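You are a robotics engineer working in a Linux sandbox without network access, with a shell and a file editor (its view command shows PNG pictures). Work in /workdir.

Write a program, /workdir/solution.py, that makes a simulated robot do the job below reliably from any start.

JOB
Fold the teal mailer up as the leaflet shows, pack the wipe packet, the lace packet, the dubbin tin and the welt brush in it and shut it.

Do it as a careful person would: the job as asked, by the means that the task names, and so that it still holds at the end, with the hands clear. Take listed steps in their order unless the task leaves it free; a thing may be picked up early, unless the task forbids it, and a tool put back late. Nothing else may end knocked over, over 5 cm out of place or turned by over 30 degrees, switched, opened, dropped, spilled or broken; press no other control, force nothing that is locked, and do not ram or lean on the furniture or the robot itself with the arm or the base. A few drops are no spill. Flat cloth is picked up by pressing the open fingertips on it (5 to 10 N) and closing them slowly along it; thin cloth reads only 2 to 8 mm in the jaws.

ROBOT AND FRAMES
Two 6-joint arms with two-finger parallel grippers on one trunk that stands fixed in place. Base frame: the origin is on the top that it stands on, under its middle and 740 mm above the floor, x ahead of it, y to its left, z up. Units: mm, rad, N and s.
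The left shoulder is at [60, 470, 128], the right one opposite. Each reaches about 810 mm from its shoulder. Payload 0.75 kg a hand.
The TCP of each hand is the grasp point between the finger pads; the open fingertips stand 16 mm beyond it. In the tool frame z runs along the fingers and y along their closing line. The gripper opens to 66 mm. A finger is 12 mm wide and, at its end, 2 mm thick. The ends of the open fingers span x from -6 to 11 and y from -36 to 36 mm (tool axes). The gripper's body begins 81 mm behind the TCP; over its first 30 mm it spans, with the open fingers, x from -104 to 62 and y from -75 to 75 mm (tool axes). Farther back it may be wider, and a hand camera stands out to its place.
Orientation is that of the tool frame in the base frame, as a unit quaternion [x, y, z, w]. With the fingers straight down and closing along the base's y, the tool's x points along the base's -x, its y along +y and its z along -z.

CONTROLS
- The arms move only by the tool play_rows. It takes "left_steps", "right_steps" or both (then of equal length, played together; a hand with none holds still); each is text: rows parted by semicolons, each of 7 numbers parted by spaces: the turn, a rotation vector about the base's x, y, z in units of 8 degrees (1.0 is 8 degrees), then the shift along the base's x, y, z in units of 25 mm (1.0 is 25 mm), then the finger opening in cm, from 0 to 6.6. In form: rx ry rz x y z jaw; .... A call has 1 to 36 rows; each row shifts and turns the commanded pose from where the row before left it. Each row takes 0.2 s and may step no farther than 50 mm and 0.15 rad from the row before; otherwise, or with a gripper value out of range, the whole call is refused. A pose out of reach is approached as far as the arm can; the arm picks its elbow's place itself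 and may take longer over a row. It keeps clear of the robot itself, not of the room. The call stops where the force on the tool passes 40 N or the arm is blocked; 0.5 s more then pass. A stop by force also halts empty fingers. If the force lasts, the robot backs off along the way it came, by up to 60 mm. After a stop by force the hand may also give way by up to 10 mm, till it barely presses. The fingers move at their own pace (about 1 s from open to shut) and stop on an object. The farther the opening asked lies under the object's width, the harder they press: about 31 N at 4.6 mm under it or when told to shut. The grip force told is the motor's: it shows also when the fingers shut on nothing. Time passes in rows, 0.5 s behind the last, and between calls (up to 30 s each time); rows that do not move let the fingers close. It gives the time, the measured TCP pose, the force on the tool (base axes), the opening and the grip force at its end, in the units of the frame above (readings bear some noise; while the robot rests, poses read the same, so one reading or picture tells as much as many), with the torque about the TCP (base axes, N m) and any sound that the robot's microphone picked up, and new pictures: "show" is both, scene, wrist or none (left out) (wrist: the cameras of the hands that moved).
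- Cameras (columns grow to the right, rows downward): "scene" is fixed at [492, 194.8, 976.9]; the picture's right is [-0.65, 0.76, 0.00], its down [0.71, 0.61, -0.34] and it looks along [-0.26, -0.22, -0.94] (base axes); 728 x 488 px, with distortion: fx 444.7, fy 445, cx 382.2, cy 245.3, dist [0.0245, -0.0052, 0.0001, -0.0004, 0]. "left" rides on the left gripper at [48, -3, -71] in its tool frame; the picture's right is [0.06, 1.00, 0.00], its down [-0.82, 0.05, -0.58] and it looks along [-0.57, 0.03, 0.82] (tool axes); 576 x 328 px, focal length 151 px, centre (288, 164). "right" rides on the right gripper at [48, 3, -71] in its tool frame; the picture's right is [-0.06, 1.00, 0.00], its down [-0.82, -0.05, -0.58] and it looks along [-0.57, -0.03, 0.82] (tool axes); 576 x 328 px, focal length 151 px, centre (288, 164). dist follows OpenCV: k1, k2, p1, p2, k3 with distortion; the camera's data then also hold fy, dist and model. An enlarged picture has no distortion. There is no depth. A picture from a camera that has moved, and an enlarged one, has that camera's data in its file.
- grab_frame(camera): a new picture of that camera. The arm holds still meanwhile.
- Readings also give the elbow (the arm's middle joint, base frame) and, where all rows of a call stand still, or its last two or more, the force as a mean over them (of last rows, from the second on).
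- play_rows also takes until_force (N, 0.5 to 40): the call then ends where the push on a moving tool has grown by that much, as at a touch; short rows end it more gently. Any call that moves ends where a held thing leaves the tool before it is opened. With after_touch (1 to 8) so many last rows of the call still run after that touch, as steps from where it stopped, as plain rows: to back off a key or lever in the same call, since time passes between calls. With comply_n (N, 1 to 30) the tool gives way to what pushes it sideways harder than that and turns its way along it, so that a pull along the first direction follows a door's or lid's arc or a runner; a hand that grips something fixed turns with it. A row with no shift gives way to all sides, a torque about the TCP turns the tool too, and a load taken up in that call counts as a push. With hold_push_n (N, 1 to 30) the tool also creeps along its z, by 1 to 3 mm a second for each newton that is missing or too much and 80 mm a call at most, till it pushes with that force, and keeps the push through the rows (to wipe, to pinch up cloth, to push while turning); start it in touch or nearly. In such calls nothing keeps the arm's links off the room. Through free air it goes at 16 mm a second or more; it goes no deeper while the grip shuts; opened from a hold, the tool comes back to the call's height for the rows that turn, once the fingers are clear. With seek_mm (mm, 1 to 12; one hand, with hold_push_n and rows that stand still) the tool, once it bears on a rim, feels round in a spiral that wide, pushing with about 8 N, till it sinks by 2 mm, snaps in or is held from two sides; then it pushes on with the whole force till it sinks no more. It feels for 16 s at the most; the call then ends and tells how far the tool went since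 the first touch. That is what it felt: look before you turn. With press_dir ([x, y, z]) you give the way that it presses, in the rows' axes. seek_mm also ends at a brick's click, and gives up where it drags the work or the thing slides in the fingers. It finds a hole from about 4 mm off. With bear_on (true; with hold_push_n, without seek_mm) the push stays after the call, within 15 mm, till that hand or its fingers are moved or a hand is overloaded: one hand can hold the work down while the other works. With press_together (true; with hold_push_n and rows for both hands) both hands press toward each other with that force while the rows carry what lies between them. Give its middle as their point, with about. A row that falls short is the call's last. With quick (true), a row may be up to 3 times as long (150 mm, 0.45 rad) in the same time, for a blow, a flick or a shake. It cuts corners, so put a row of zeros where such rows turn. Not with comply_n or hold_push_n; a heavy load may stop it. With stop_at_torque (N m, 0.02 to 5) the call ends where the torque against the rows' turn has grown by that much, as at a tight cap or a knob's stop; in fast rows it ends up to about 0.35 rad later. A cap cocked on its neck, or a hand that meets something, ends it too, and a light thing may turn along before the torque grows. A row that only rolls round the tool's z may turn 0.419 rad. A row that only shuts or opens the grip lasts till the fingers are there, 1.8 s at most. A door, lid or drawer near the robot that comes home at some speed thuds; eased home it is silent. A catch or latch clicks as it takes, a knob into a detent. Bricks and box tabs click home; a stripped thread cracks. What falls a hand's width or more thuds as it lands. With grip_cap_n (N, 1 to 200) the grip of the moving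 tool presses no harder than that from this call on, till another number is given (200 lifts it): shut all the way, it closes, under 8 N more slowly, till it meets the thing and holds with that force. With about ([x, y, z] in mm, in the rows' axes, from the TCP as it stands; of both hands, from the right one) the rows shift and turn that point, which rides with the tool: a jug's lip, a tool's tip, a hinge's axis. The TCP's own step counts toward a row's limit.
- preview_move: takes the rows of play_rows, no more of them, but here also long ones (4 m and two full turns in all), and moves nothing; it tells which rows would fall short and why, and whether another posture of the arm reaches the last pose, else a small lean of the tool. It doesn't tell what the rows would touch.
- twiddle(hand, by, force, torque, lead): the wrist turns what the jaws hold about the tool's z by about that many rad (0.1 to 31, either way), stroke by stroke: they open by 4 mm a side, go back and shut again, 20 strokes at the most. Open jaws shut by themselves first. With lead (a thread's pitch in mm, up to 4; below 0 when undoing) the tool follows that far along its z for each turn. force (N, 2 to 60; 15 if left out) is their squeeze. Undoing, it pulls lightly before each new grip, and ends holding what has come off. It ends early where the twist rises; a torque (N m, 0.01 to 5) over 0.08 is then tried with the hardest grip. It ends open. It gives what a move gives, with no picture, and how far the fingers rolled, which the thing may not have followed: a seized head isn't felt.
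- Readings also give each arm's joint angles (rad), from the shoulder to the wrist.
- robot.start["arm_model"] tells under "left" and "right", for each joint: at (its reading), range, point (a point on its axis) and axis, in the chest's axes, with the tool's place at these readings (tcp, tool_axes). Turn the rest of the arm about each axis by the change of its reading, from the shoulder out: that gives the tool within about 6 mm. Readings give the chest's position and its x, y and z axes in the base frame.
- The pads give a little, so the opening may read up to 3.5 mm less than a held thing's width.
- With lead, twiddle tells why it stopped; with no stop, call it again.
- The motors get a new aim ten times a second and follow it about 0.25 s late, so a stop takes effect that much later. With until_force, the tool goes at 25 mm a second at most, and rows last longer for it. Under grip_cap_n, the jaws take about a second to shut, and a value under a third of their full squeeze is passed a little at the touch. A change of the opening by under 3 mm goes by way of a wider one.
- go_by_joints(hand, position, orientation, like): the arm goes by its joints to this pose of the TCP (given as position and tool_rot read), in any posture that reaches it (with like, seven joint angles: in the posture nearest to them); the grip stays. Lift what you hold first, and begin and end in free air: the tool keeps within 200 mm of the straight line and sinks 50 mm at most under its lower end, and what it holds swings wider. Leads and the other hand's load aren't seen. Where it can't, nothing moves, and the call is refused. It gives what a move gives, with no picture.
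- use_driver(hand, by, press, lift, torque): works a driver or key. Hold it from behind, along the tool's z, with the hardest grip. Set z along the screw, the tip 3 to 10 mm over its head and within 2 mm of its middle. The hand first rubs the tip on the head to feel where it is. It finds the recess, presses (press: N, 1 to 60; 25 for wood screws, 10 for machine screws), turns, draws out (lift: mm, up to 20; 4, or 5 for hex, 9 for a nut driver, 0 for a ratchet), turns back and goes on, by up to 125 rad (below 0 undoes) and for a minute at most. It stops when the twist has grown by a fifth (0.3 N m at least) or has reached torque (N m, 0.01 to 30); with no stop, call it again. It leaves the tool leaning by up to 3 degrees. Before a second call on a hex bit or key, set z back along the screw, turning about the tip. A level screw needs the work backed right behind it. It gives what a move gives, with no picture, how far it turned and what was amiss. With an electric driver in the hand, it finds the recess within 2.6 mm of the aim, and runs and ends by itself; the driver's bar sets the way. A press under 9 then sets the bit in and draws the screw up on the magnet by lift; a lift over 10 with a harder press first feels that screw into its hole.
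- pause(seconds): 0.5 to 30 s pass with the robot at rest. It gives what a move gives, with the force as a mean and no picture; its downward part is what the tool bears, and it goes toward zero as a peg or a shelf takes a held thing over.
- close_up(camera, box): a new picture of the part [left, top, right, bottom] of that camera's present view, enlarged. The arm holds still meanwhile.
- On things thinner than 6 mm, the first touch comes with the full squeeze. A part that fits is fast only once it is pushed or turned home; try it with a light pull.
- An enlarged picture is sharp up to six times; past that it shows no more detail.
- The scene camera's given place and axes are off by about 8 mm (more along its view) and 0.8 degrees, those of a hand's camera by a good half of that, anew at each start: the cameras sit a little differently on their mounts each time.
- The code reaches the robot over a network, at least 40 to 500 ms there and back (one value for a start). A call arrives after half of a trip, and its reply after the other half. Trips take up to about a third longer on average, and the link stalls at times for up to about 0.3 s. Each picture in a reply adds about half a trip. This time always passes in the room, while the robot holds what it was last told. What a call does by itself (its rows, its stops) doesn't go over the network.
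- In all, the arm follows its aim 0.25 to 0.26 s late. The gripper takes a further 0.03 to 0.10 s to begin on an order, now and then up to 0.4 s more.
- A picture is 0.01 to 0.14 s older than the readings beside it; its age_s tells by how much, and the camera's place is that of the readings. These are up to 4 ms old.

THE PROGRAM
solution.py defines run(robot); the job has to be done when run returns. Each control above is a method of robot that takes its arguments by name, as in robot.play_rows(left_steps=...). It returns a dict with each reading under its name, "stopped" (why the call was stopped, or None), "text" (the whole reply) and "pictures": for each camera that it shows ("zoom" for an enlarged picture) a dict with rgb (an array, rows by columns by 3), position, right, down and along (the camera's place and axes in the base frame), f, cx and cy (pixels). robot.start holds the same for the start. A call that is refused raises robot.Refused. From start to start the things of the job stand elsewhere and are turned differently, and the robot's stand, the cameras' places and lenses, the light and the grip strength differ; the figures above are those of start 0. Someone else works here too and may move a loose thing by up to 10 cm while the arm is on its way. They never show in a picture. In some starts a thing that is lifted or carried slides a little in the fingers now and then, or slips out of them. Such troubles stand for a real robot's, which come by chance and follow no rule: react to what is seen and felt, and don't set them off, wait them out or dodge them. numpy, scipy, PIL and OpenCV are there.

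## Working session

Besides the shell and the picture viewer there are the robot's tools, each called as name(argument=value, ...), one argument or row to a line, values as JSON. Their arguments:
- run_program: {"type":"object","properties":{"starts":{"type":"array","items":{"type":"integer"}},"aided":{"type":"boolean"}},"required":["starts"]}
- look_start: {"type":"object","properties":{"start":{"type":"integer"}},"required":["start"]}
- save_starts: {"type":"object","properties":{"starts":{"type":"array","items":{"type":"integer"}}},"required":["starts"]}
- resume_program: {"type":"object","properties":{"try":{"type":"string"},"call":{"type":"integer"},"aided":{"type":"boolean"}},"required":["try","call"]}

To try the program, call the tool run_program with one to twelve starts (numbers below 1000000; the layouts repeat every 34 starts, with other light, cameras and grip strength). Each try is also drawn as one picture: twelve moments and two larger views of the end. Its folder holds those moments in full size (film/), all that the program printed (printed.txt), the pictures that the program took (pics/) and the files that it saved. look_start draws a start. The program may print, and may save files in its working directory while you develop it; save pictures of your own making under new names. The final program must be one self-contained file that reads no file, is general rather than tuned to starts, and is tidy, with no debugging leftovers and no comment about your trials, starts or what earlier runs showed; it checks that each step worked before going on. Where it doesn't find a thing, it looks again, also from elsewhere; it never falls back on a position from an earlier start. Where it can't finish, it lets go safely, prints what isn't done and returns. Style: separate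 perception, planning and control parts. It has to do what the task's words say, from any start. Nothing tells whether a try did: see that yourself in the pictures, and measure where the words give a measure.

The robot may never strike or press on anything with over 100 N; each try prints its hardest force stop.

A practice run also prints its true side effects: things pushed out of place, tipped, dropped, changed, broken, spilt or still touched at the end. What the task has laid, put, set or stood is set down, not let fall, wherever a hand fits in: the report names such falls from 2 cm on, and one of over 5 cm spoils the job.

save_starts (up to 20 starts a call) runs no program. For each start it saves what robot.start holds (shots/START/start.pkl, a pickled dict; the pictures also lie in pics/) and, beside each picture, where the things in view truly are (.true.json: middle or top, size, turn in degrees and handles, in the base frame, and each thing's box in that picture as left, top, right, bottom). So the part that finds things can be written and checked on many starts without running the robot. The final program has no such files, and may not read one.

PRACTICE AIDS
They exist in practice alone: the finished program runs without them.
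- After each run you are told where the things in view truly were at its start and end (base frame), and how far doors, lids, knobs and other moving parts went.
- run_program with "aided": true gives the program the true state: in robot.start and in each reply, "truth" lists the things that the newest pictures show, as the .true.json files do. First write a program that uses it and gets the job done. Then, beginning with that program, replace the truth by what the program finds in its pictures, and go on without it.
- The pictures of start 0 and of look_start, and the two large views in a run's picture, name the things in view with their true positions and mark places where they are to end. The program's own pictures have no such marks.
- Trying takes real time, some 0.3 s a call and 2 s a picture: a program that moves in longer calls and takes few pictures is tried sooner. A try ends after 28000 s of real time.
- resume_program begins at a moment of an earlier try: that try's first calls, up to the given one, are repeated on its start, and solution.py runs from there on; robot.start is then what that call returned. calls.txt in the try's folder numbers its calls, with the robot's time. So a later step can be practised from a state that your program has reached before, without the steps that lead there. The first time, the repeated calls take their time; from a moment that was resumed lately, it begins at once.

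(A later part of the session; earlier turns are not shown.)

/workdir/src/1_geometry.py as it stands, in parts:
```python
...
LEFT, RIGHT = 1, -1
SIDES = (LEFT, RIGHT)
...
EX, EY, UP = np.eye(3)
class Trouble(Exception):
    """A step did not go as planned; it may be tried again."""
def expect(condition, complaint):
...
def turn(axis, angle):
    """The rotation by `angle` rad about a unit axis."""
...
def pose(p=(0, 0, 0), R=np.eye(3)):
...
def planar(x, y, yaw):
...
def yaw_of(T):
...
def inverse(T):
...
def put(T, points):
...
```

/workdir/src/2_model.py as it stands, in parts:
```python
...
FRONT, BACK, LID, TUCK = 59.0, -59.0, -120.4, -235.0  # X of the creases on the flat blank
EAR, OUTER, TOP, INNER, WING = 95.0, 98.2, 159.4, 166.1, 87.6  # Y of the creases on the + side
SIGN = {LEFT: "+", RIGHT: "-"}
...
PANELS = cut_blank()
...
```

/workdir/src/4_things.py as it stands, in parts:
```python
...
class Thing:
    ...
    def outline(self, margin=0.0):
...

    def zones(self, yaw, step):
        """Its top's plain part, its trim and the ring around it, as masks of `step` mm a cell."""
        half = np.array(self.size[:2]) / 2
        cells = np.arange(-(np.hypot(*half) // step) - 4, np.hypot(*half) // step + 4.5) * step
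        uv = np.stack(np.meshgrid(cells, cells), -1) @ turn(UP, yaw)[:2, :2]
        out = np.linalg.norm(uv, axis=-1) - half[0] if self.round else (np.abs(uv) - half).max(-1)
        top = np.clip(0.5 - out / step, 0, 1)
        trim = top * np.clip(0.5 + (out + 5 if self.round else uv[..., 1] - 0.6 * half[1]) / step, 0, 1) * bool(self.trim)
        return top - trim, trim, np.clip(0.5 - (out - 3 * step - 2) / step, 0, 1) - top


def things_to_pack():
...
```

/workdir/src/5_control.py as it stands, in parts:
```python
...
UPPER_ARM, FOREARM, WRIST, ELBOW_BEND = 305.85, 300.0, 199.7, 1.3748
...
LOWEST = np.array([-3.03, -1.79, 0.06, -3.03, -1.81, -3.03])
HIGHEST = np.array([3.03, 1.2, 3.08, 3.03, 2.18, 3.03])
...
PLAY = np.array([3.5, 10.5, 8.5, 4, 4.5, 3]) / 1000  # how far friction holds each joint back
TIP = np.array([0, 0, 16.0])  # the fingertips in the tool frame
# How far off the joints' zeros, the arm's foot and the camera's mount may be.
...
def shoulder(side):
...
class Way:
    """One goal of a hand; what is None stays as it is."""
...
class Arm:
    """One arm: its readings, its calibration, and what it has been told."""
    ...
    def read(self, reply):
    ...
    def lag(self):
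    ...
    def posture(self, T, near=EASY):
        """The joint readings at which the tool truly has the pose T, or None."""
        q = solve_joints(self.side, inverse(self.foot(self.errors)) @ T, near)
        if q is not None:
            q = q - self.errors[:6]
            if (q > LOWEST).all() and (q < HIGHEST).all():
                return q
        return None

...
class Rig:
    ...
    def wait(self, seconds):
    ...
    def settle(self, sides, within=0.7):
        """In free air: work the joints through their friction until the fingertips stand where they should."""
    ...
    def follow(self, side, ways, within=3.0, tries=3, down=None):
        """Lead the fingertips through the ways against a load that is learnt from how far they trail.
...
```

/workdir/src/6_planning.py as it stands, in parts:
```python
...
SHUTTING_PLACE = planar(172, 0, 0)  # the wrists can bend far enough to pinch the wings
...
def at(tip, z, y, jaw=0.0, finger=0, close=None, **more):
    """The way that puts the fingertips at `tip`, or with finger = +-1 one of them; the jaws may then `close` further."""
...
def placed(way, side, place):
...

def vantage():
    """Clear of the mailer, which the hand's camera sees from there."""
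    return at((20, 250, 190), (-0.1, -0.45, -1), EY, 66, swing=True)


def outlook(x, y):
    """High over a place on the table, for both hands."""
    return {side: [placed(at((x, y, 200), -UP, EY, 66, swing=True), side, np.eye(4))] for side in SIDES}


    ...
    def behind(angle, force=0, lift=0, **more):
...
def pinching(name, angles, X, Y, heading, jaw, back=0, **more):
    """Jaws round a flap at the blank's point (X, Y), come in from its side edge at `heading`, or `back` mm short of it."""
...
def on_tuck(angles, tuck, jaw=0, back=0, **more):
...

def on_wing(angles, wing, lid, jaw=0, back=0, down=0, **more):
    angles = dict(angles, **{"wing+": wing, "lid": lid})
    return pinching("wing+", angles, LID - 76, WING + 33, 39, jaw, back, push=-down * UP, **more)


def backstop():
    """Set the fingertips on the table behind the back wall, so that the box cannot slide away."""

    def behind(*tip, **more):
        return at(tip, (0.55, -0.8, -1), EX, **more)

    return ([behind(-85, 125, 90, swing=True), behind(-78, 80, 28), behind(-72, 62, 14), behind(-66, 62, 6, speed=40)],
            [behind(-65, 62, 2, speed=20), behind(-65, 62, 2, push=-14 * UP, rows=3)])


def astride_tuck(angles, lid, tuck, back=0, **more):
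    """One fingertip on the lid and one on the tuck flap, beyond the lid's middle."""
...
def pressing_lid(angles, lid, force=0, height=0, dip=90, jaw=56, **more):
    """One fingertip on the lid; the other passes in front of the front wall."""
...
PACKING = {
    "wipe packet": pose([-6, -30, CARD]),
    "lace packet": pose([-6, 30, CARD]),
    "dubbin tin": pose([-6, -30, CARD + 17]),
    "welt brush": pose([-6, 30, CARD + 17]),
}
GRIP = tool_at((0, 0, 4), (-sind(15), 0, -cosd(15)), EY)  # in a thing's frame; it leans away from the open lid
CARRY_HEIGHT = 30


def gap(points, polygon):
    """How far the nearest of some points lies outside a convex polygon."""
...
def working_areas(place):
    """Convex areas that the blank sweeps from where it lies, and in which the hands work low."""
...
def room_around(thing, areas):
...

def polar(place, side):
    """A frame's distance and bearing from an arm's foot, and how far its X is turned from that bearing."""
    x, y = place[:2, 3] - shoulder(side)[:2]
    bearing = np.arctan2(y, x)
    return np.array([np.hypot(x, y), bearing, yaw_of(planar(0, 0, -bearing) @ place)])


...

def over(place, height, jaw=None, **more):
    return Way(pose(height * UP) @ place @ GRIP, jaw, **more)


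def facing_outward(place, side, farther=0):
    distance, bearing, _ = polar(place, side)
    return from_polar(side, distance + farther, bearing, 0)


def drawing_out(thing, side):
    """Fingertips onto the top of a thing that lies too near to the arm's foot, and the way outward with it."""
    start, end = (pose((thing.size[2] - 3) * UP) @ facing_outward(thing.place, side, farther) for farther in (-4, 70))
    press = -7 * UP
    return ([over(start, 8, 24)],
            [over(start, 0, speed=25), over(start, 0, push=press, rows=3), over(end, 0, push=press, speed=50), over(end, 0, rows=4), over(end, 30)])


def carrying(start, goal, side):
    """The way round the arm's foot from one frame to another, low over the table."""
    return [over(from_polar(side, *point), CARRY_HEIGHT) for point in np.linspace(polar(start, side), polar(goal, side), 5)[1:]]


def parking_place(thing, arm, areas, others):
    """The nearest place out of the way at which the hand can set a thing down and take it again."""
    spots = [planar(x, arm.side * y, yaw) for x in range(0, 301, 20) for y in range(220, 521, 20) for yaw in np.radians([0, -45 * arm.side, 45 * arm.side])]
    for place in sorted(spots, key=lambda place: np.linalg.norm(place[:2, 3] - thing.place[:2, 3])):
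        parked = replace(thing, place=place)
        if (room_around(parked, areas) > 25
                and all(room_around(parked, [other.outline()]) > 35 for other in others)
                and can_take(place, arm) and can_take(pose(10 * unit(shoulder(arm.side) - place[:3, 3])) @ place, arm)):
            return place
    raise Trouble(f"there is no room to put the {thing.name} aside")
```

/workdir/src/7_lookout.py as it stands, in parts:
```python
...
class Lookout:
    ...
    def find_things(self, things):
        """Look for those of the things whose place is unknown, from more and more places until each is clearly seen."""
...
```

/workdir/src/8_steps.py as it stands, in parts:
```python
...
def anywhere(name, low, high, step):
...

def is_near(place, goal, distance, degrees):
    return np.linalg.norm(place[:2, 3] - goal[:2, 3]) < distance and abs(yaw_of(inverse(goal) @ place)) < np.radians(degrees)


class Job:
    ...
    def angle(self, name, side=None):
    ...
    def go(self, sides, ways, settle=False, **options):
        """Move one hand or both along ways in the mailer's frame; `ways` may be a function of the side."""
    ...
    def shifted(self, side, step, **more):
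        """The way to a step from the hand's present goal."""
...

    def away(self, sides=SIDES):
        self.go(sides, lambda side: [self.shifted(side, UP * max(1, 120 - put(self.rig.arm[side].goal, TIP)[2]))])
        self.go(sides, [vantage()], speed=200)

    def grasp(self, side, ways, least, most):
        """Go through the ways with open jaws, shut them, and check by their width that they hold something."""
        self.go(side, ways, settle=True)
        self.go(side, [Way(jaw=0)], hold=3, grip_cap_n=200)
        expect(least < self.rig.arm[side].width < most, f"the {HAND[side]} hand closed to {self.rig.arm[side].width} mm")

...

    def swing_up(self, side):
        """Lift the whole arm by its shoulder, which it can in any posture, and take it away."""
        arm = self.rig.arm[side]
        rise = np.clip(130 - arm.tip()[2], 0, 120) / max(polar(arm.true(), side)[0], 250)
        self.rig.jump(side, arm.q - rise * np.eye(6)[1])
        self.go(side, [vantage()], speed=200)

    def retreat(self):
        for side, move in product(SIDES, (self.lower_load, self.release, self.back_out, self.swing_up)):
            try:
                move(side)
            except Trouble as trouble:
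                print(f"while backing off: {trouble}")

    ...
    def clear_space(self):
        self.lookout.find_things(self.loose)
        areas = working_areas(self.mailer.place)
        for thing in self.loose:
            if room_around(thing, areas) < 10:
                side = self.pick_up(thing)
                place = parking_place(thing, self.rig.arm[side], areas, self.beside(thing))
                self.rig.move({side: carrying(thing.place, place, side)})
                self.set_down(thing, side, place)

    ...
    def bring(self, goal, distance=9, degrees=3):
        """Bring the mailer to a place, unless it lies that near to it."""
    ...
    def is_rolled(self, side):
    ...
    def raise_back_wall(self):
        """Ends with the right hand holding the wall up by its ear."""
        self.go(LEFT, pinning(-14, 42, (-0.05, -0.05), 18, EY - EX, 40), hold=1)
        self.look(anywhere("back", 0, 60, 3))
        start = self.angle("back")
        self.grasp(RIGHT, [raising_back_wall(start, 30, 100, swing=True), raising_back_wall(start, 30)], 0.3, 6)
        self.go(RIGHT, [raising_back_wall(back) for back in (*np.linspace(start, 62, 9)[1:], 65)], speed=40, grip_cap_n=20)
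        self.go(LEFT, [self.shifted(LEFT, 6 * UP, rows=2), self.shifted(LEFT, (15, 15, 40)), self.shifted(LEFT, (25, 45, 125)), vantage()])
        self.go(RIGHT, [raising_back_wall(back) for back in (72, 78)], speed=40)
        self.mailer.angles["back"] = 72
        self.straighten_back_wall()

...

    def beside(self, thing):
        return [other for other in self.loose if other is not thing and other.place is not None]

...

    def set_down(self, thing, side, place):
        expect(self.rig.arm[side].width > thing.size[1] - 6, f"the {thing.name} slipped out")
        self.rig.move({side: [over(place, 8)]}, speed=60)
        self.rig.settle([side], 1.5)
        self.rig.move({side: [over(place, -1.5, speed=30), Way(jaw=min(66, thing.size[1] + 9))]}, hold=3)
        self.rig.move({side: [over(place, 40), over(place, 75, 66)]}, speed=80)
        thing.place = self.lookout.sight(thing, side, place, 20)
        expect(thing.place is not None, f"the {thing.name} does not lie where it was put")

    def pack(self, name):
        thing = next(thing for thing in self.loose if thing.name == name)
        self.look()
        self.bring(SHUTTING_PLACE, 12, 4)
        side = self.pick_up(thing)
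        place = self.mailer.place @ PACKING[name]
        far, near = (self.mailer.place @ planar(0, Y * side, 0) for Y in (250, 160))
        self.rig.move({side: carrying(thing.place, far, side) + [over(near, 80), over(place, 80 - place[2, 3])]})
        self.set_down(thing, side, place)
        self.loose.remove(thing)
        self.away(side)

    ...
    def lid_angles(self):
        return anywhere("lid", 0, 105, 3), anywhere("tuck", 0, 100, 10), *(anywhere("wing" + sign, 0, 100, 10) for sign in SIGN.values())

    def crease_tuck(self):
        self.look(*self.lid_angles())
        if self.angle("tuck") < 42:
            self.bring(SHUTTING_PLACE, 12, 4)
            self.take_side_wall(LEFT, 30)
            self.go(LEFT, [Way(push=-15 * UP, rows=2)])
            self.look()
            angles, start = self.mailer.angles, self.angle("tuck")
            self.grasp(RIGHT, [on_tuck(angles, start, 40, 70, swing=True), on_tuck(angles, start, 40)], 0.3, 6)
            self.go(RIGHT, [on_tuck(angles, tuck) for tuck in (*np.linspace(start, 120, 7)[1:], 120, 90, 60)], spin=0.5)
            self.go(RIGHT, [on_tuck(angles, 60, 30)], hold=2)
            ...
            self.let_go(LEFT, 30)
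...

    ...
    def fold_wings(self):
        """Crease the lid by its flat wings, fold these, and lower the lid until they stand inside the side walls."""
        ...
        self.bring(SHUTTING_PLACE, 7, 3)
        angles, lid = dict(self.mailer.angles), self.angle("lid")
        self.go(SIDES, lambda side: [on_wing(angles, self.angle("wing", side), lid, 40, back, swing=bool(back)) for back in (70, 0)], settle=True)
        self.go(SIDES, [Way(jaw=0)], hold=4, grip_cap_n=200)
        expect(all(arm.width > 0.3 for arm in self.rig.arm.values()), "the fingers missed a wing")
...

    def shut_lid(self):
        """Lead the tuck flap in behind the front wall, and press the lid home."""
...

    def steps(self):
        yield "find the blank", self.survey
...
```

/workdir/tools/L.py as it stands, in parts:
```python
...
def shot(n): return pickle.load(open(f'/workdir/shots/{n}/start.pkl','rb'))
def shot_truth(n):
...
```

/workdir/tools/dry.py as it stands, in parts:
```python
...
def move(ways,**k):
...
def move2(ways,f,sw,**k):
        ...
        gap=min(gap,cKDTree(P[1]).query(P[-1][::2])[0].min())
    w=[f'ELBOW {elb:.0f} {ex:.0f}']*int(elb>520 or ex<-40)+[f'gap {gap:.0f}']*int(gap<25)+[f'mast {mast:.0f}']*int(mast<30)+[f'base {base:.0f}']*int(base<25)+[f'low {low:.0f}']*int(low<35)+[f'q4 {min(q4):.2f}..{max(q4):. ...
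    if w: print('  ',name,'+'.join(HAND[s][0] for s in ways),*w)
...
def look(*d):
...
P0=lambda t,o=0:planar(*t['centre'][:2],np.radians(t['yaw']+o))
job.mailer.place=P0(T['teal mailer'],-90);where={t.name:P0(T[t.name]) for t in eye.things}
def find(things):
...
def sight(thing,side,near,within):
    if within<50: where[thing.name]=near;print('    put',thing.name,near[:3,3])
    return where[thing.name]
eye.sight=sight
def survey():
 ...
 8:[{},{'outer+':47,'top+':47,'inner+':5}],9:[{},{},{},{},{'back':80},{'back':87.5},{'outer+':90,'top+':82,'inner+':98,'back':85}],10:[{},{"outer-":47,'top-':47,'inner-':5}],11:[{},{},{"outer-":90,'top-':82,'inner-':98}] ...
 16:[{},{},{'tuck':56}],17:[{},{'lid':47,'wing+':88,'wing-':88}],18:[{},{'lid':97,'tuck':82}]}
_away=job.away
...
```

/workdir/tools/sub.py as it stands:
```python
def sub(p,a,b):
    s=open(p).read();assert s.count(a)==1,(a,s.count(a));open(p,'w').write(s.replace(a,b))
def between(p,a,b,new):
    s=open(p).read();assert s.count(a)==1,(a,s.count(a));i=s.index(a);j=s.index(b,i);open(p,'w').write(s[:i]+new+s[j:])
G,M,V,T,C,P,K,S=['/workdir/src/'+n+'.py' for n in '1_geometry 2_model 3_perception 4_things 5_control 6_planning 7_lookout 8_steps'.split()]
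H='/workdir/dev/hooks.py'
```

```bash
cd /workdir/tools && cat > a.py <<'E'
from sub import *
# ---- control: elbow limit
sub(C,'''TIP = np.array([0, 0, 16.0])''','''ELBOW_ROOM = 548  # how far to either side an elbow may go: a wall can stand right beside the arm
TIP = np.array([0, 0, 16.0])''')
sub(C,'''            if (q > LOWEST).all() and (q < HIGHEST).all():''','''            elbow = shoulder(self.side)[1] * self.side - UPPER_ARM * np.cos(q[1] - ELBOW_BEND) * np.sin(q[0])
            if (q > LOWEST).all() and (q < HIGHEST).all() and elbow < ELBOW_ROOM:''')
# ---- planning
between(P,'def vantage():','def outlook(','''def vantage(place, side):
    """Clear of the mailer at that place, which the hand's camera sees from there."""
    return placed(at((np.clip(place[0, 3] + 20, 200, 360), 250, 190), (-0.1, -0.45, -1), EY, 66, swing=True), side, np.eye(4))


''')
sub(P,'''def on_wing(angles,''','''def beside_tuck(angles):
    return pinching("tuck", angles, TUCK - 24, 97, 35, 44, swing=True)


def beside_wing(angles):
    return pinching("wing+", angles, LID - 70, WING + 66, 26, 44, swing=True)


def on_wing(angles,''')
sub(P,'''    return ([behind(-85, 125, 90, swing=True), behind(-78, 80, 28), behind(-72, 62, 14), behind(-66, 62, 6, speed=40)],
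            [behind(-65, 62, 2, speed=20), behind(-65, 62, 2, push=-14 * UP, rows=3)])''','''    return ([behind(-85, 125, 90, swing=True), behind(-79, 80, 30), behind(-74, 62, 17)],
            [behind(-68, 62, 9, speed=30), behind(-67, 62, 6, speed=20), behind(-67, 62, 6, push=-9 * UP, rows=3)])''')
sub(P,'''CARRY_HEIGHT = 30
''','''HAND_OUTLINE = put(GRIP, [(x, y, -90) for x in (-22, 22) for y in (-76, 0, 76)] + [(60, 0, -85), (-110, -24, -120), (-110, 24, -120)])
CARRY_HEIGHT, HOVER_HEIGHT = 30, 70
MAST, OPEN_LID = (60, 60), (140, 160)  # up to which x, and how far to either side, each is in the hand's way
''')
s=open(P).read();s=s[:s.index('def polar(place, side):')]+'''def over(place, height, jaw=None, **more):
    return Way(pose(height * UP) @ place @ GRIP, jaw, **more)


def drawing(thing, frame, step):
    """Fingertips onto a thing's top, and the way on that slides it by `step`."""
    start, end = (pose((thing.size[2] - 3) * UP + step * share) @ frame for share in (-0.05, 1))
    press = -7 * UP
    return ([over(start, 8, 24)],
            [over(start, 0, speed=25), over(start, 0, push=press, rows=3), over(end, 0, push=press, speed=50), over(end, 0, rows=4), over(end, 30)])


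@dataclass
class Space:
    """Where one hand can go with a thing. A frame is that of the thing as the hand holds it, or would."""

    arm: Arm
    others: list  # the outlines of what else lies on the table
    obstacle: tuple

    def polar(self, frame):
        """A frame's distance and bearing from the arm's foot, and how far it is turned from that bearing."""
        x, y = frame[:2, 3] - shoulder(self.arm.side)[:2]
        bearing = np.arctan2(y, x)
        return np.array([np.hypot(x, y), bearing, yaw_of(planar(0, 0, -bearing) @ frame)])

    def framed(self, distance, bearing, turned):
        return planar(*shoulder(self.arm.side)[:2], bearing) @ planar(distance, 0, turned)

    def clearance(self, frame):
        """How far the hand keeps from the arm's foot, from the obstacle, and from what may stand beside or behind the arms."""
        distance, _, turned = self.polar(frame)
        x, y = put(frame, HAND_OUTLINE)[:, :2].T
        return min(distance - 128 - 42 * abs(turned), np.maximum(x - self.obstacle[0], abs(y) - self.obstacle[1]).min(),
                   585 - abs(y).max(), x.min() + 110)

    def reaches(self, frame):
        postures = (self.arm.posture(over(frame, height).pose) for height in (0, HOVER_HEIGHT))
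        return self.clearance(frame) > 0 and all(q is not None and q[4] > 0.3 for q in postures)

    def room(self, thing):
        return min([room_around(thing, [outline]) for outline in self.others] + [100])

    def grips(self, thing):
        """The frames in which the hand could take a thing where it lies, the best first."""

        def merit(frame):
            fingers = put(frame, [[x, y, 0] for x in (-8, 12) for y in (-42, 42)])
            room = min([gap(fingers, outline) for outline in self.others] + [12])
            return 0.3 * room + 0.05 * min(self.clearance(frame), 25) - abs(self.polar(frame)[2] - 0.5 * self.arm.side)

        return sorted(filter(self.reaches, thing.frames()), key=merit, reverse=True)

    def draw(self, thing):
        """For a thing that cannot be taken where it lies: the frame in which to press on it, and the step to slide it by."""

        def merit(step):
            moved = replace(thing, place=pose(step) @ thing.place)
            beyond_edge = max(0, moved.outline()[:, 0].max() - max(335, thing.outline()[:, 0].max()))
            return min(max(map(self.clearance, moved.frames())), 20) + 0.5 * min(self.room(moved), 25) - 3 * beyond_edge

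        steps = [length * turn(UP, heading) @ EX for length in (45, 70) for heading in np.radians(np.arange(0, 360, 20))]
        frames = replace(thing, round=True).frames()
        for step in sorted(steps, key=merit, reverse=True):
            frame = max(frames, key=lambda frame: min(self.clearance(frame), self.clearance(pose(step) @ frame)))
            if self.reaches(frame) and self.reaches(pose(step) @ frame):
                return frame, step
        raise Trouble(f"the {thing.name} is out of reach")

    def carrying(self, start, goal):
        """The way round the arm's foot from one frame to another, low over the table."""
        side, first, last = self.arm.side, self.polar(start), self.polar(goal)
        detours = [(d, -side * bearing, side * turned) for d in (150, 175, 210, 250) for bearing in (1.7, 1.45, 1.2, 0.9) for turned in (0, 0.4, 0.9, 1.5)]
        routes = [np.r_[np.linspace(first, via, 5)[1:], np.linspace(via, last, 5)[1:]] for via in [(first + last) / 2] + detours]

        def merit(route):
            length = np.abs(np.diff(np.r_[[first], route], axis=0)).sum(0) @ [1, 200, 100]
            return min(min(self.clearance(self.framed(*point)) for point in route), 8) - 0.01 * length

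        return [over(self.framed(*point), CARRY_HEIGHT) for point in max(routes, key=merit)]

    def parking_place(self, thing, areas):
        """The nearest place out of the areas at which the hand can set a thing down, and take it again beside the open lid."""
        side, later = self.arm.side, replace(self, obstacle=OPEN_LID)
        spots = [planar(x, side * y, yaw) for x in range(0, 301, 20) for y in range(220, 501, 20) for yaw in np.radians([0, -45 * side, 45 * side])]
        for place in sorted(spots, key=lambda place: np.linalg.norm(place[:2, 3] - thing.place[:2, 3])):
            parked = replace(thing, place=place)
            if later.clearance(place) > 12 and room_around(parked, areas) > 25 and self.room(parked) > 35 and self.reaches(place):
                return place
        raise Trouble(f"there is no room to put the {thing.name} aside")
''';open(P,'w').write(s)
sub(T,'''    def zones(self, yaw, step):''','''    def frames(self):
        """The frames in which it looks the same as in its own."""
        return [self.place @ planar(0, 0, yaw) for yaw in np.radians(np.arange(0, 360, 15 if self.round else 180))]

    def zones(self, yaw, step):''')
# ---- steps
sub(S,'''def is_near(''','''def lid_shapes():
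    """How the lid may stand once its flaps are creased: sprung open, or with its tuck flap behind the front wall."""
    return [{"lid": lid, "tuck": 57 if lid < 76 else 179 - lid} for lid in range(29, 102, 3)]


def is_near(''')
between(S,'    def away(self, sides=SIDES):','    def grasp(','''    def rise(self, sides, height):
        """Lift the fingertips straight up to a height, or as far as the arms can."""
        ways = {}
        for side in np.atleast_1d(sides).tolist():
            arm = self.rig.arm[side]
            for lift in np.arange(height - put(arm.goal, TIP)[2], 3, -15)[::-1]:
                if arm.posture(pose(lift * UP) @ arm.goal, arm.aim) is not None:
                    ways[side] = [Way(pose(lift * UP) @ arm.goal)]
        if ways:
            self.rig.move(ways)

    def away(self, sides=SIDES):
        self.rise(sides, 120)
        self.rig.move({side: [vantage(self.mailer.place, side)] for side in np.atleast_1d(sides).tolist()}, speed=200)

''')
between(S,'    def swing_up(self, side):','    def retreat(','')
sub(S,'self.back_out, self.swing_up)','self.back_out, self.away)')
sub(S,''', self.shifted(LEFT, (25, 45, 125)), vantage()])
''',''', self.shifted(LEFT, (25, 45, 125))])
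        self.away(LEFT)
''')
sub(S,'''                side = self.pick_up(thing)
                place = parking_place(thing, self.rig.arm[side], areas, self.beside(thing))
                self.rig.move({side: carrying(thing.place, place, side)})
                self.set_down(thing, side, place)''','''                space = self.pick_up(thing)
                place = space.parking_place(thing, areas)
                self.rig.move({space.arm.side: space.carrying(thing.place, place)})
                self.set_down(thing, space.arm.side, place)''')
between(S,'    def beside(self, thing):','    def set_down(','''    def space_for(self, thing):
        """The space of the hand on whose side a thing lies."""
        others = [other.outline() for other in self.loose if other is not thing and other.place is not None]
        floor = put(self.mailer.place, np.c_[PANELS["floor"].outline, np.zeros(4)])
        return Space(self.rig.arm[LEFT if thing.place[1, 3] > 0 else RIGHT], others + [floor], OPEN_LID if self.is_rolled(LEFT) else MAST)

    def find_again(self, thing, side):
        near, thing.place = thing.place, None
        thing.place = self.lookout.sight(thing, side, near, 110)
        expect(thing.place is not None, f"the {thing.name} is not where it was")

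    def hover(self, thing, side, frame):
        """Bring the open hand over a thing, and see from there just where it lies."""
        self.rise(side, HOVER_HEIGHT)
        self.rig.move({side: [over(frame, HOVER_HEIGHT, 66, swing=True), over(frame, 40)]})
        self.rig.settle([side])
        self.find_again(thing, side)

    def draw_out(self, thing, space):
        """Slide a thing to where the hand can take it."""
        side = space.arm.side
        frame, step = space.draw(thing)
        self.hover(thing, side, frame)
        if np.linalg.norm(thing.place[:3, 3] - frame[:3, 3]) < 20 and not space.grips(thing):
            ready, draw = drawing(thing, pose(thing.place[:3, 3], frame[:3, :3]), step)
            self.rig.move({side: ready})
            self.rig.settle([side])
            self.rig.move({side: draw})
            self.find_again(thing, side)

    def approach(self, thing, space):
        """Get over a thing; returns the frame to take it in."""
        for _ in range(8):
            options = space.grips(thing)
            if not options:
                self.draw_out(thing, space)
                continue
            self.hover(thing, space.arm.side, options[0])
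            for frame in space.grips(thing):
                if is_near(frame, options[0], 20, 9):
                    return frame
        raise Trouble(f"the {thing.name} does not keep its place")

    def pick_up(self, thing):
        """Take a thing from the table and lift it a little; returns the space of the hand that holds it."""
        self.lookout.find_things([thing])
        space = self.space_for(thing)
        arm, side = space.arm, space.arm.side
        thing.place = self.approach(thing, space)
        self.rig.move({side: [over(thing.place, 24, min(66, thing.size[1] + 24))]})
        self.rig.settle([side])
        self.rig.move({side: [over(thing.place, 0)]}, speed=50)
        expect(arm.lag()[2] > -6, f"the fingers came down on the {thing.name}")
        self.rig.move({side: [Way(jaw=0)]}, hold=3, grip_cap_n=200)
        expect(-6 < arm.width - thing.size[1] < 3, f"the fingers missed the {thing.name}")
        self.rig.move({side: [over(thing.place, CARRY_HEIGHT)]}, speed=80)
        return space

''')
sub(S,'''        side = self.pick_up(thing)
        place = self.mailer.place @ PACKING[name]
''','''        space = self.pick_up(thing)
        side, place = space.arm.side, self.mailer.place @ PACKING[name]
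''')
sub(S,'{side: carrying(thing.place, far, side) +','{side: space.carrying(thing.place, far) +')
sub(S,'over(place, 75, 66)]','over(place, HOVER_HEIGHT + 5 * (place[2, 3] > 0), 66)]')
sub(S,'''        return anywhere("lid", 0, 105, 3), anywhere("tuck", 0, 100, 10), *(anywhere("wing" + sign, 0, 100, 10) for sign in SIGN.values())''',
'''        wings = (anywhere("wing" + sign, 0, 55, 11) + [{"wing" + sign: 88}] for sign in SIGN.values())
        return anywhere("lid", 0, 75, 3), anywhere("tuck", 0, 90, 10), *wings''')
sub(S,'[on_tuck(angles, start, 40, 70, swing=True), on_tuck(angles, start, 40)]','[beside_tuck(angles), on_tuck(angles, start, 40)]')
sub(S,'''[on_wing(angles, self.angle("wing", side), lid, 40, back, swing=bool(back)) for back in (70, 0)], settle=True)''','''[beside_wing(dict(angles, **{"wing+": wing[side]})), on_wing(angles, wing[side], lid, 40)], settle=True)''')
sub(S,'''        angles, lid = dict(self.mailer.angles), self.angle("lid")
        self.go(SIDES, lambda''','''        angles, lid = dict(self.mailer.angles), self.angle("lid")
        wing = {side: self.angle("wing", side) for side in SIDES}
        self.go(SIDES, lambda''')
sub(S,'''        self.look(*self.lid_angles())
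        angles, lid, tuck = dict(self.mailer.angles), self.angle("lid"), self.angle("tuck")
''','''        self.look(lid_shapes())
        if self.angle("lid") < 76:
            self.look(anywhere("tuck", 30, 90, 6))
            self.bring(SHUTTING_PLACE, 14, 6)
        angles, lid, tuck = dict(self.mailer.angles), self.angle("lid"), self.angle("tuck")
''')
sub(S,'''        self.look(*self.lid_angles())
        expect(self.angle("back") + self.angle("lid") > 174''','''        self.look(lid_shapes())
        expect(self.angle("back") + self.angle("lid") > 174''')
E
python3 a.py && cat > a.py <<'E'
from L import *
from functools import partial
for n in range(34):
    S=shot(n);T=shot_truth(n);arms={s:Arm(s,S) for s in SIDES}
    P0=lambda t,o=0:planar(*t['centre'][:2],np.radians(t['yaw']+o))
    things=things_to_pack();t0=time.time()
    for t in things: t.place=P0(T[t.name])
    box=P0(T['teal mailer'],-90);areas=working_areas(box);out=[]
    def space(t,obst): return Space(arms[LEFT if t.place[1,3]>0 else RIGHT],[o.outline() for o in things if o is not t]+[put(box,np.c_[PANELS["floor"].outline, np.zeros(4)])],obst)
    def take(t,sp):
        for i in range(4):
            g=sp.grips(t)
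            if g: return g[0]
            f,st=sp.draw(t);out.append(f'DRAW {t.name[:4]} {t.place[:2,3].round()}+{st[:2].round()}');t.place=pose(st)@t.place
        out.append('STUCK');return t.place
    def carry(sp,a,b):
        W=sp.carrying(a,b);c=min(sp.clearance(pose(-CARRY_HEIGHT*UP)@w.pose@inverse(GRIP)) for w in W)
        if c<3 or any(sp.arm.posture(w.pose) is None for w in W): out.append(f'CARRY{c:.0f}')
    try:
        for t in things:
            if room_around(t,areas)<10:
                sp=space(t,MAST);g=take(t,sp);p=sp.parking_place(t,areas);carry(sp,g,p);t.place=p
        box=SHUTTING_PLACE;out.append('/')
        for t in list(things):
            sp=space(t,OPEN_LID);g=take(t,sp);carry(sp,g,planar(172,250*sp.arm.side,0));things.remove(t)
    except Trouble as e: out.append('!!'+str(e))
    print(n,*out,end=' | ')
E
python3 a.py | tr -s ' .' ' '
```

```text
0 / DRAW wipe [172 371 ]+[66 24 ] DRAW welt [ 137 -298 ]+[66 24 ] | 1 / DRAW welt [ 26 -283 ]+[ 66 -24 ] | 2 / DRAW wipe [ 5 303 ]+[ 42 -15 ] DRAW lace [230 488 ]+[45 0 ] | 3 / | 4 / | 5 / DRAW wipe [ 84 317 ]+[ 35 -61 ] | 6 / DRAW wipe [ 99 292 ]+[-66 24 ] | 7 / DRAW lace [ -9 354 ]+[ 23 -39 ] DRAW lace [ 14 315 ]+[ 23 -39 ] | 8 / DRAW wipe [ 59 326 ]+[-42 -15 ] DRAW wipe [ 17 311 ]+[ 66 -24 ] DRAW wipe [ 82 287 ]+[ 54 -45 ] | 9 / DRAW welt [ 144 -274 ]+[45 0 ] | 10 / DRAW welt [ 164 -341 ]+[45 0 ] | 11 / DRAW welt [ 63 -318 ]+[66 24 ] | 12 / | 13 / CARRY-4 | 14 / DRAW wipe [ 68 279 ]+[-34 29 ] | 15 / DRAW welt [ 21 -265 ]+[ 42 -15 ] CARRY2 | 16 / DRAW wipe [160 342 ]+[45 0 ] DRAW lace [214 489 ]+[70 0 ] | 17 / DRAW wipe [ 43 274 ]+[70 0 ] | 18 / DRAW lace [131 318 ]+[ 8 -44 ] | 19 / DRAW welt [ 105 -315 ]+[35 61 ] | 20 / | 21 / | 22 / DRAW wipe [171 365 ]+[45 0 ] | 23 / DRAW wipe [173 325 ]+[45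 0 ] | 24 / DRAW welt [ 211 -414 ]+[45 0 ] | 25 / | 26 / DRAW welt [ -9 -321 ]+[34 29 ] | 27 / | 28 / DRAW wipe [ 78 319 ]+[ 23 -39 ] | 29 / | 30 / | 31 / DRAW wipe [196 391 ]+[54 45 ] DRAW welt [ 123 -341 ]+[54 45 ] | 32 / DRAW welt [ 85 -275 ]+[54 45 ] | 33 / | 
```

```bash
cd /workdir/tools && cat > b.py <<'E'
from sub import *
sub(P,'''        return min(distance - 128 - 42 * abs(turned), np.maximum(x - self.obstacle[0], abs(y) - self.obstacle[1]).min(),
                   585 - abs(y).max(), x.min() + 110)''','''        from_foot = distance - np.interp(abs(turned), [0, 0.5, 1, np.pi], [126, 153, 177, 265])
        from_obstacle = np.maximum(x - self.obstacle[0], abs(y) - self.obstacle[1]).min()
        return min(from_foot, from_obstacle, 585 - abs(y).max(), x.min() + 110)''')
sub(S,'HOVER_HEIGHT + 5 * (place[2, 3] > 0)','HOVER_HEIGHT')
between(S,'    def shut_lid(self):','    def steps(self):','''    def lead_tuck_in(self):
        """Lower the lid, and bend the tuck flap so far that it passes behind the front wall."""
        angles, lid = self.mailer.angles, self.angle("lid")
        self.go(RIGHT, [astride_tuck(angles, lid, angles["tuck"], 50, swing=True), astride_tuck(angles, lid, angles["tuck"], 6)], settle=True)
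        stages = ((0, angles["tuck"]), (50, 68), (52, 80), (55, 92), (58, 102), (61, 108), (66, 108), (71, 106), (76, 103), (79, 100))
        self.rig.follow(RIGHT, [placed(astride_tuck(angles, max(lid, low), tuck), RIGHT, self.mailer.place) for low, tuck in stages])
        self.go(RIGHT, [pressing_lid(angles, 79, 3, dip=60, jaw=38, rows=4)], speed=50)

    def is_shut(self):
        return self.angle("back") + self.angle("lid") > 175

    def shut_lid(self):
        """The left hand stands behind the box, so that it cannot slide away from the right one."""
        self.look(lid_shapes())
        if self.is_shut():
            return
        tucked = self.angle("lid") > 76
        if not tucked:
            self.fold_wings()
        angles = self.mailer.angles
        approach, press = backstop()
        self.go(LEFT, approach, settle=True)
        self.go(LEFT, press)
        if tucked:
            self.go(RIGHT, [pressing_lid(angles, 80, height=60, swing=True), pressing_lid(angles, 80, height=8)], settle=True)
        else:
            self.lead_tuck_in()
        self.go(RIGHT, [pressing_lid(angles, 82, 3, rows=4)], speed=50)
        self.go(RIGHT, [pressing_lid(angles, 96, 5), pressing_lid(angles, 96, 11, rows=2)], speed=40, hold=2)
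        self.go(RIGHT, [pressing_lid(angles, 96, rows=2), pressing_lid(angles, 96, height=70)])
        self.go(LEFT, [self.shifted(LEFT, (-3, 0, 4), rows=2), self.shifted(LEFT, (-12, 20, 20)), self.shifted(LEFT, (-15, 70, 90))])
        self.away()
        self.rig.wait(5)
        self.look(lid_shapes())
        expect(self.is_shut(), "the lid stands open")

''')
s=open('dry.py').read()
s=s.replace("if within<50:","if within==110 and flag2: where[thing.name]=flag2.pop()\n    if within<50:")
s=s.replace("eye.sight=sight","eye.sight=sight;flag2=[];_dr=L.drawing\ndef dr(t,f,st): flag2.append(pose(st)@t.place);return _dr(t,f,st)\nL.drawing=dr")
s=s.replace("18:[{},{'lid':97","18:[{},{},{'lid':97").replace("elb>520 or ex<-40","elb>540 or ex<-40")
open('dry.py','w').write(s)
E
python3 b.py; python3 a.py | tr -s ' .' ' ' | tr '|' '\n' | grep -E 'STUCK|!!|CARRY|DRAW.*DRAW.*DRAW'; for n in 7 31; do python3 dry.py $n 2>&1 | grep -vE "squeeze|seat_tabs|roll_side" | awk '/^[0-9]/{printf "\n%s:", $1; next}{printf "%s;", $0}' | tr -s ' '; done
```

```text
 7 / DRAW lace [ -9 354 ]+[ 23 -39 ] DRAW lace [ 14 315 ]+[ 23 -39 ] DRAW lace [ 36 276 ]+[-66 -24 ] 
 8 / DRAW wipe [ 59 326 ]+[-42 -15 ] DRAW wipe [ 17 311 ]+[ 66 -24 ] DRAW wipe [ 82 287 ]+[ 54 -45 ] 
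 13 / CARRY-4 
 15 / DRAW welt [ 21 -265 ]+[ 42 -15 ] CARRY2 

0: survey:78 swing l+r jump;
1: put wipe packet [160. 340. 0.]; put dubbin tin [ 140. -300. 0.]; put welt brush [ 300. -320. 0.];
2:
3: fold_back_ear:167 l low 28; fold_back_ear:168 l low 28; fold_back_ear:177 l low 32; fold_back_ear:178 l gap 24 low 31;
4: fold_back_ear:167 r low 28; fold_back_ear:168 r low 28; fold_back_ear:177 r low 32; fold_back_ear:178 r low 31;
5: fold_front_wall:196 r back ear- 15; fold_front_wall:202 r back ear- 15; fold_front_wall:205 l low 30; fold_front_wall:206 l low 28 front 14; fold_front_wall:208 l front 11 front ear+ 14;
6: fold_front_ear:223 l gap 21;
7: fold_front_ear:223 r gap 19;
8: crease_side:249 l low 34; crease_side:250 l low 33;
9: raise_back_wall:260 l inner+ 0; raise_back_wall:263 swing r mast 27; raise_back_wall:263 r mast 29; raise_back_wall:264 r gap 17; raise_back_wall:265 l gap 17 inner+ 0;
10: drag:139 l lid 0 tuck 0 wing+ 0; crease_side:249 r low 34; crease_side:250 r low 33; crease_side:252 r lid 10 wing- 7;
11:
12: drag:139 l lid 0 tuck 2 wing+ 0; put wipe packet [166. -30. 3.];
13: hover:349 swing l ELBOW 551 -5; put lace packet [166. 30. 3.];
14: put dubbin tin [166. -30. 20.];
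15: put welt brush [166. 30. 20.];
16:
17: fold_wings:453 l+r low 13; fold_wings:454 l+r gap 2; fold_wings:455 l+r gap 2; fold_wings:456 l+r gap 12; fold_wings:457 l+r gap 23;
18: shut_lid:483 l mast 5; shut_lid:484 l mast 7 low 31; lead_tuck_in:468 r tuck 0; shut_lid:489 r lid 12 tuck 0; shut_lid:490 r lid 0 tuck 0; shut_lid:491 r lid 0 tuck 0; shut_lid:492 l mast 9 low 33;
0: survey:78 swing l+r jump;
1: put dubbin tin [ 240. -340. 0.];
2:
3: fold_back_ear:167 l low 28; fold_back_ear:168 l low 28; fold_back_ear:177 l low 32; fold_back_ear:178 l gap 24 low 31;
4: fold_back_ear:167 r low 28; fold_back_ear:168 r low 28; fold_back_ear:177 r low 32; fold_back_ear:178 r low 31;
5: fold_front_wall:196 r back ear- 15; fold_front_wall:202 r back ear- 15; fold_front_wall:205 l low 30; fold_front_wall:206 l low 28 front 14; fold_front_wall:208 l front 11 front ear+ 14;
6: fold_front_ear:223 l gap 21;
7: fold_front_ear:223 r gap 19;
8: crease_side:249 l low 34; crease_side:250 l low 33;
9: raise_back_wall:260 l inner+ 0; raise_back_wall:263 swing r mast 27; raise_back_wall:263 r mast 29; raise_back_wall:264 r gap 17; raise_back_wall:265 l gap 17 inner+ 0;
10: drag:139 l lid 0 tuck 0 wing+ 0; crease_side:249 r low 34; crease_side:250 r low 33; crease_side:252 r lid 10 wing- 7;
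11:
12: drag:139 l lid 0 tuck 2 wing+ 0; put wipe packet [166. -30. 3.];
13: put lace packet [166. 30. 3.];
14: put dubbin tin [166. -30. 20.];
15: put welt brush [166. 30. 20.];
16:
17: fold_wings:453 l+r low 13; fold_wings:454 l+r gap 2; fold_wings:455 l+r gap 2; fold_wings:456 l+r gap 12; fold_wings:457 l+r gap 23;
18: shut_lid:483 l mast 5; shut_lid:484 l mast 7 low 31; lead_tuck_in:468 r tuck 0; shut_lid:489 r lid 12 tuck 0; shut_lid:490 r lid 0 tuck 0; shut_lid:491 r lid 0 tuck 0; shut_lid:492 l mast 9 low 33;
```

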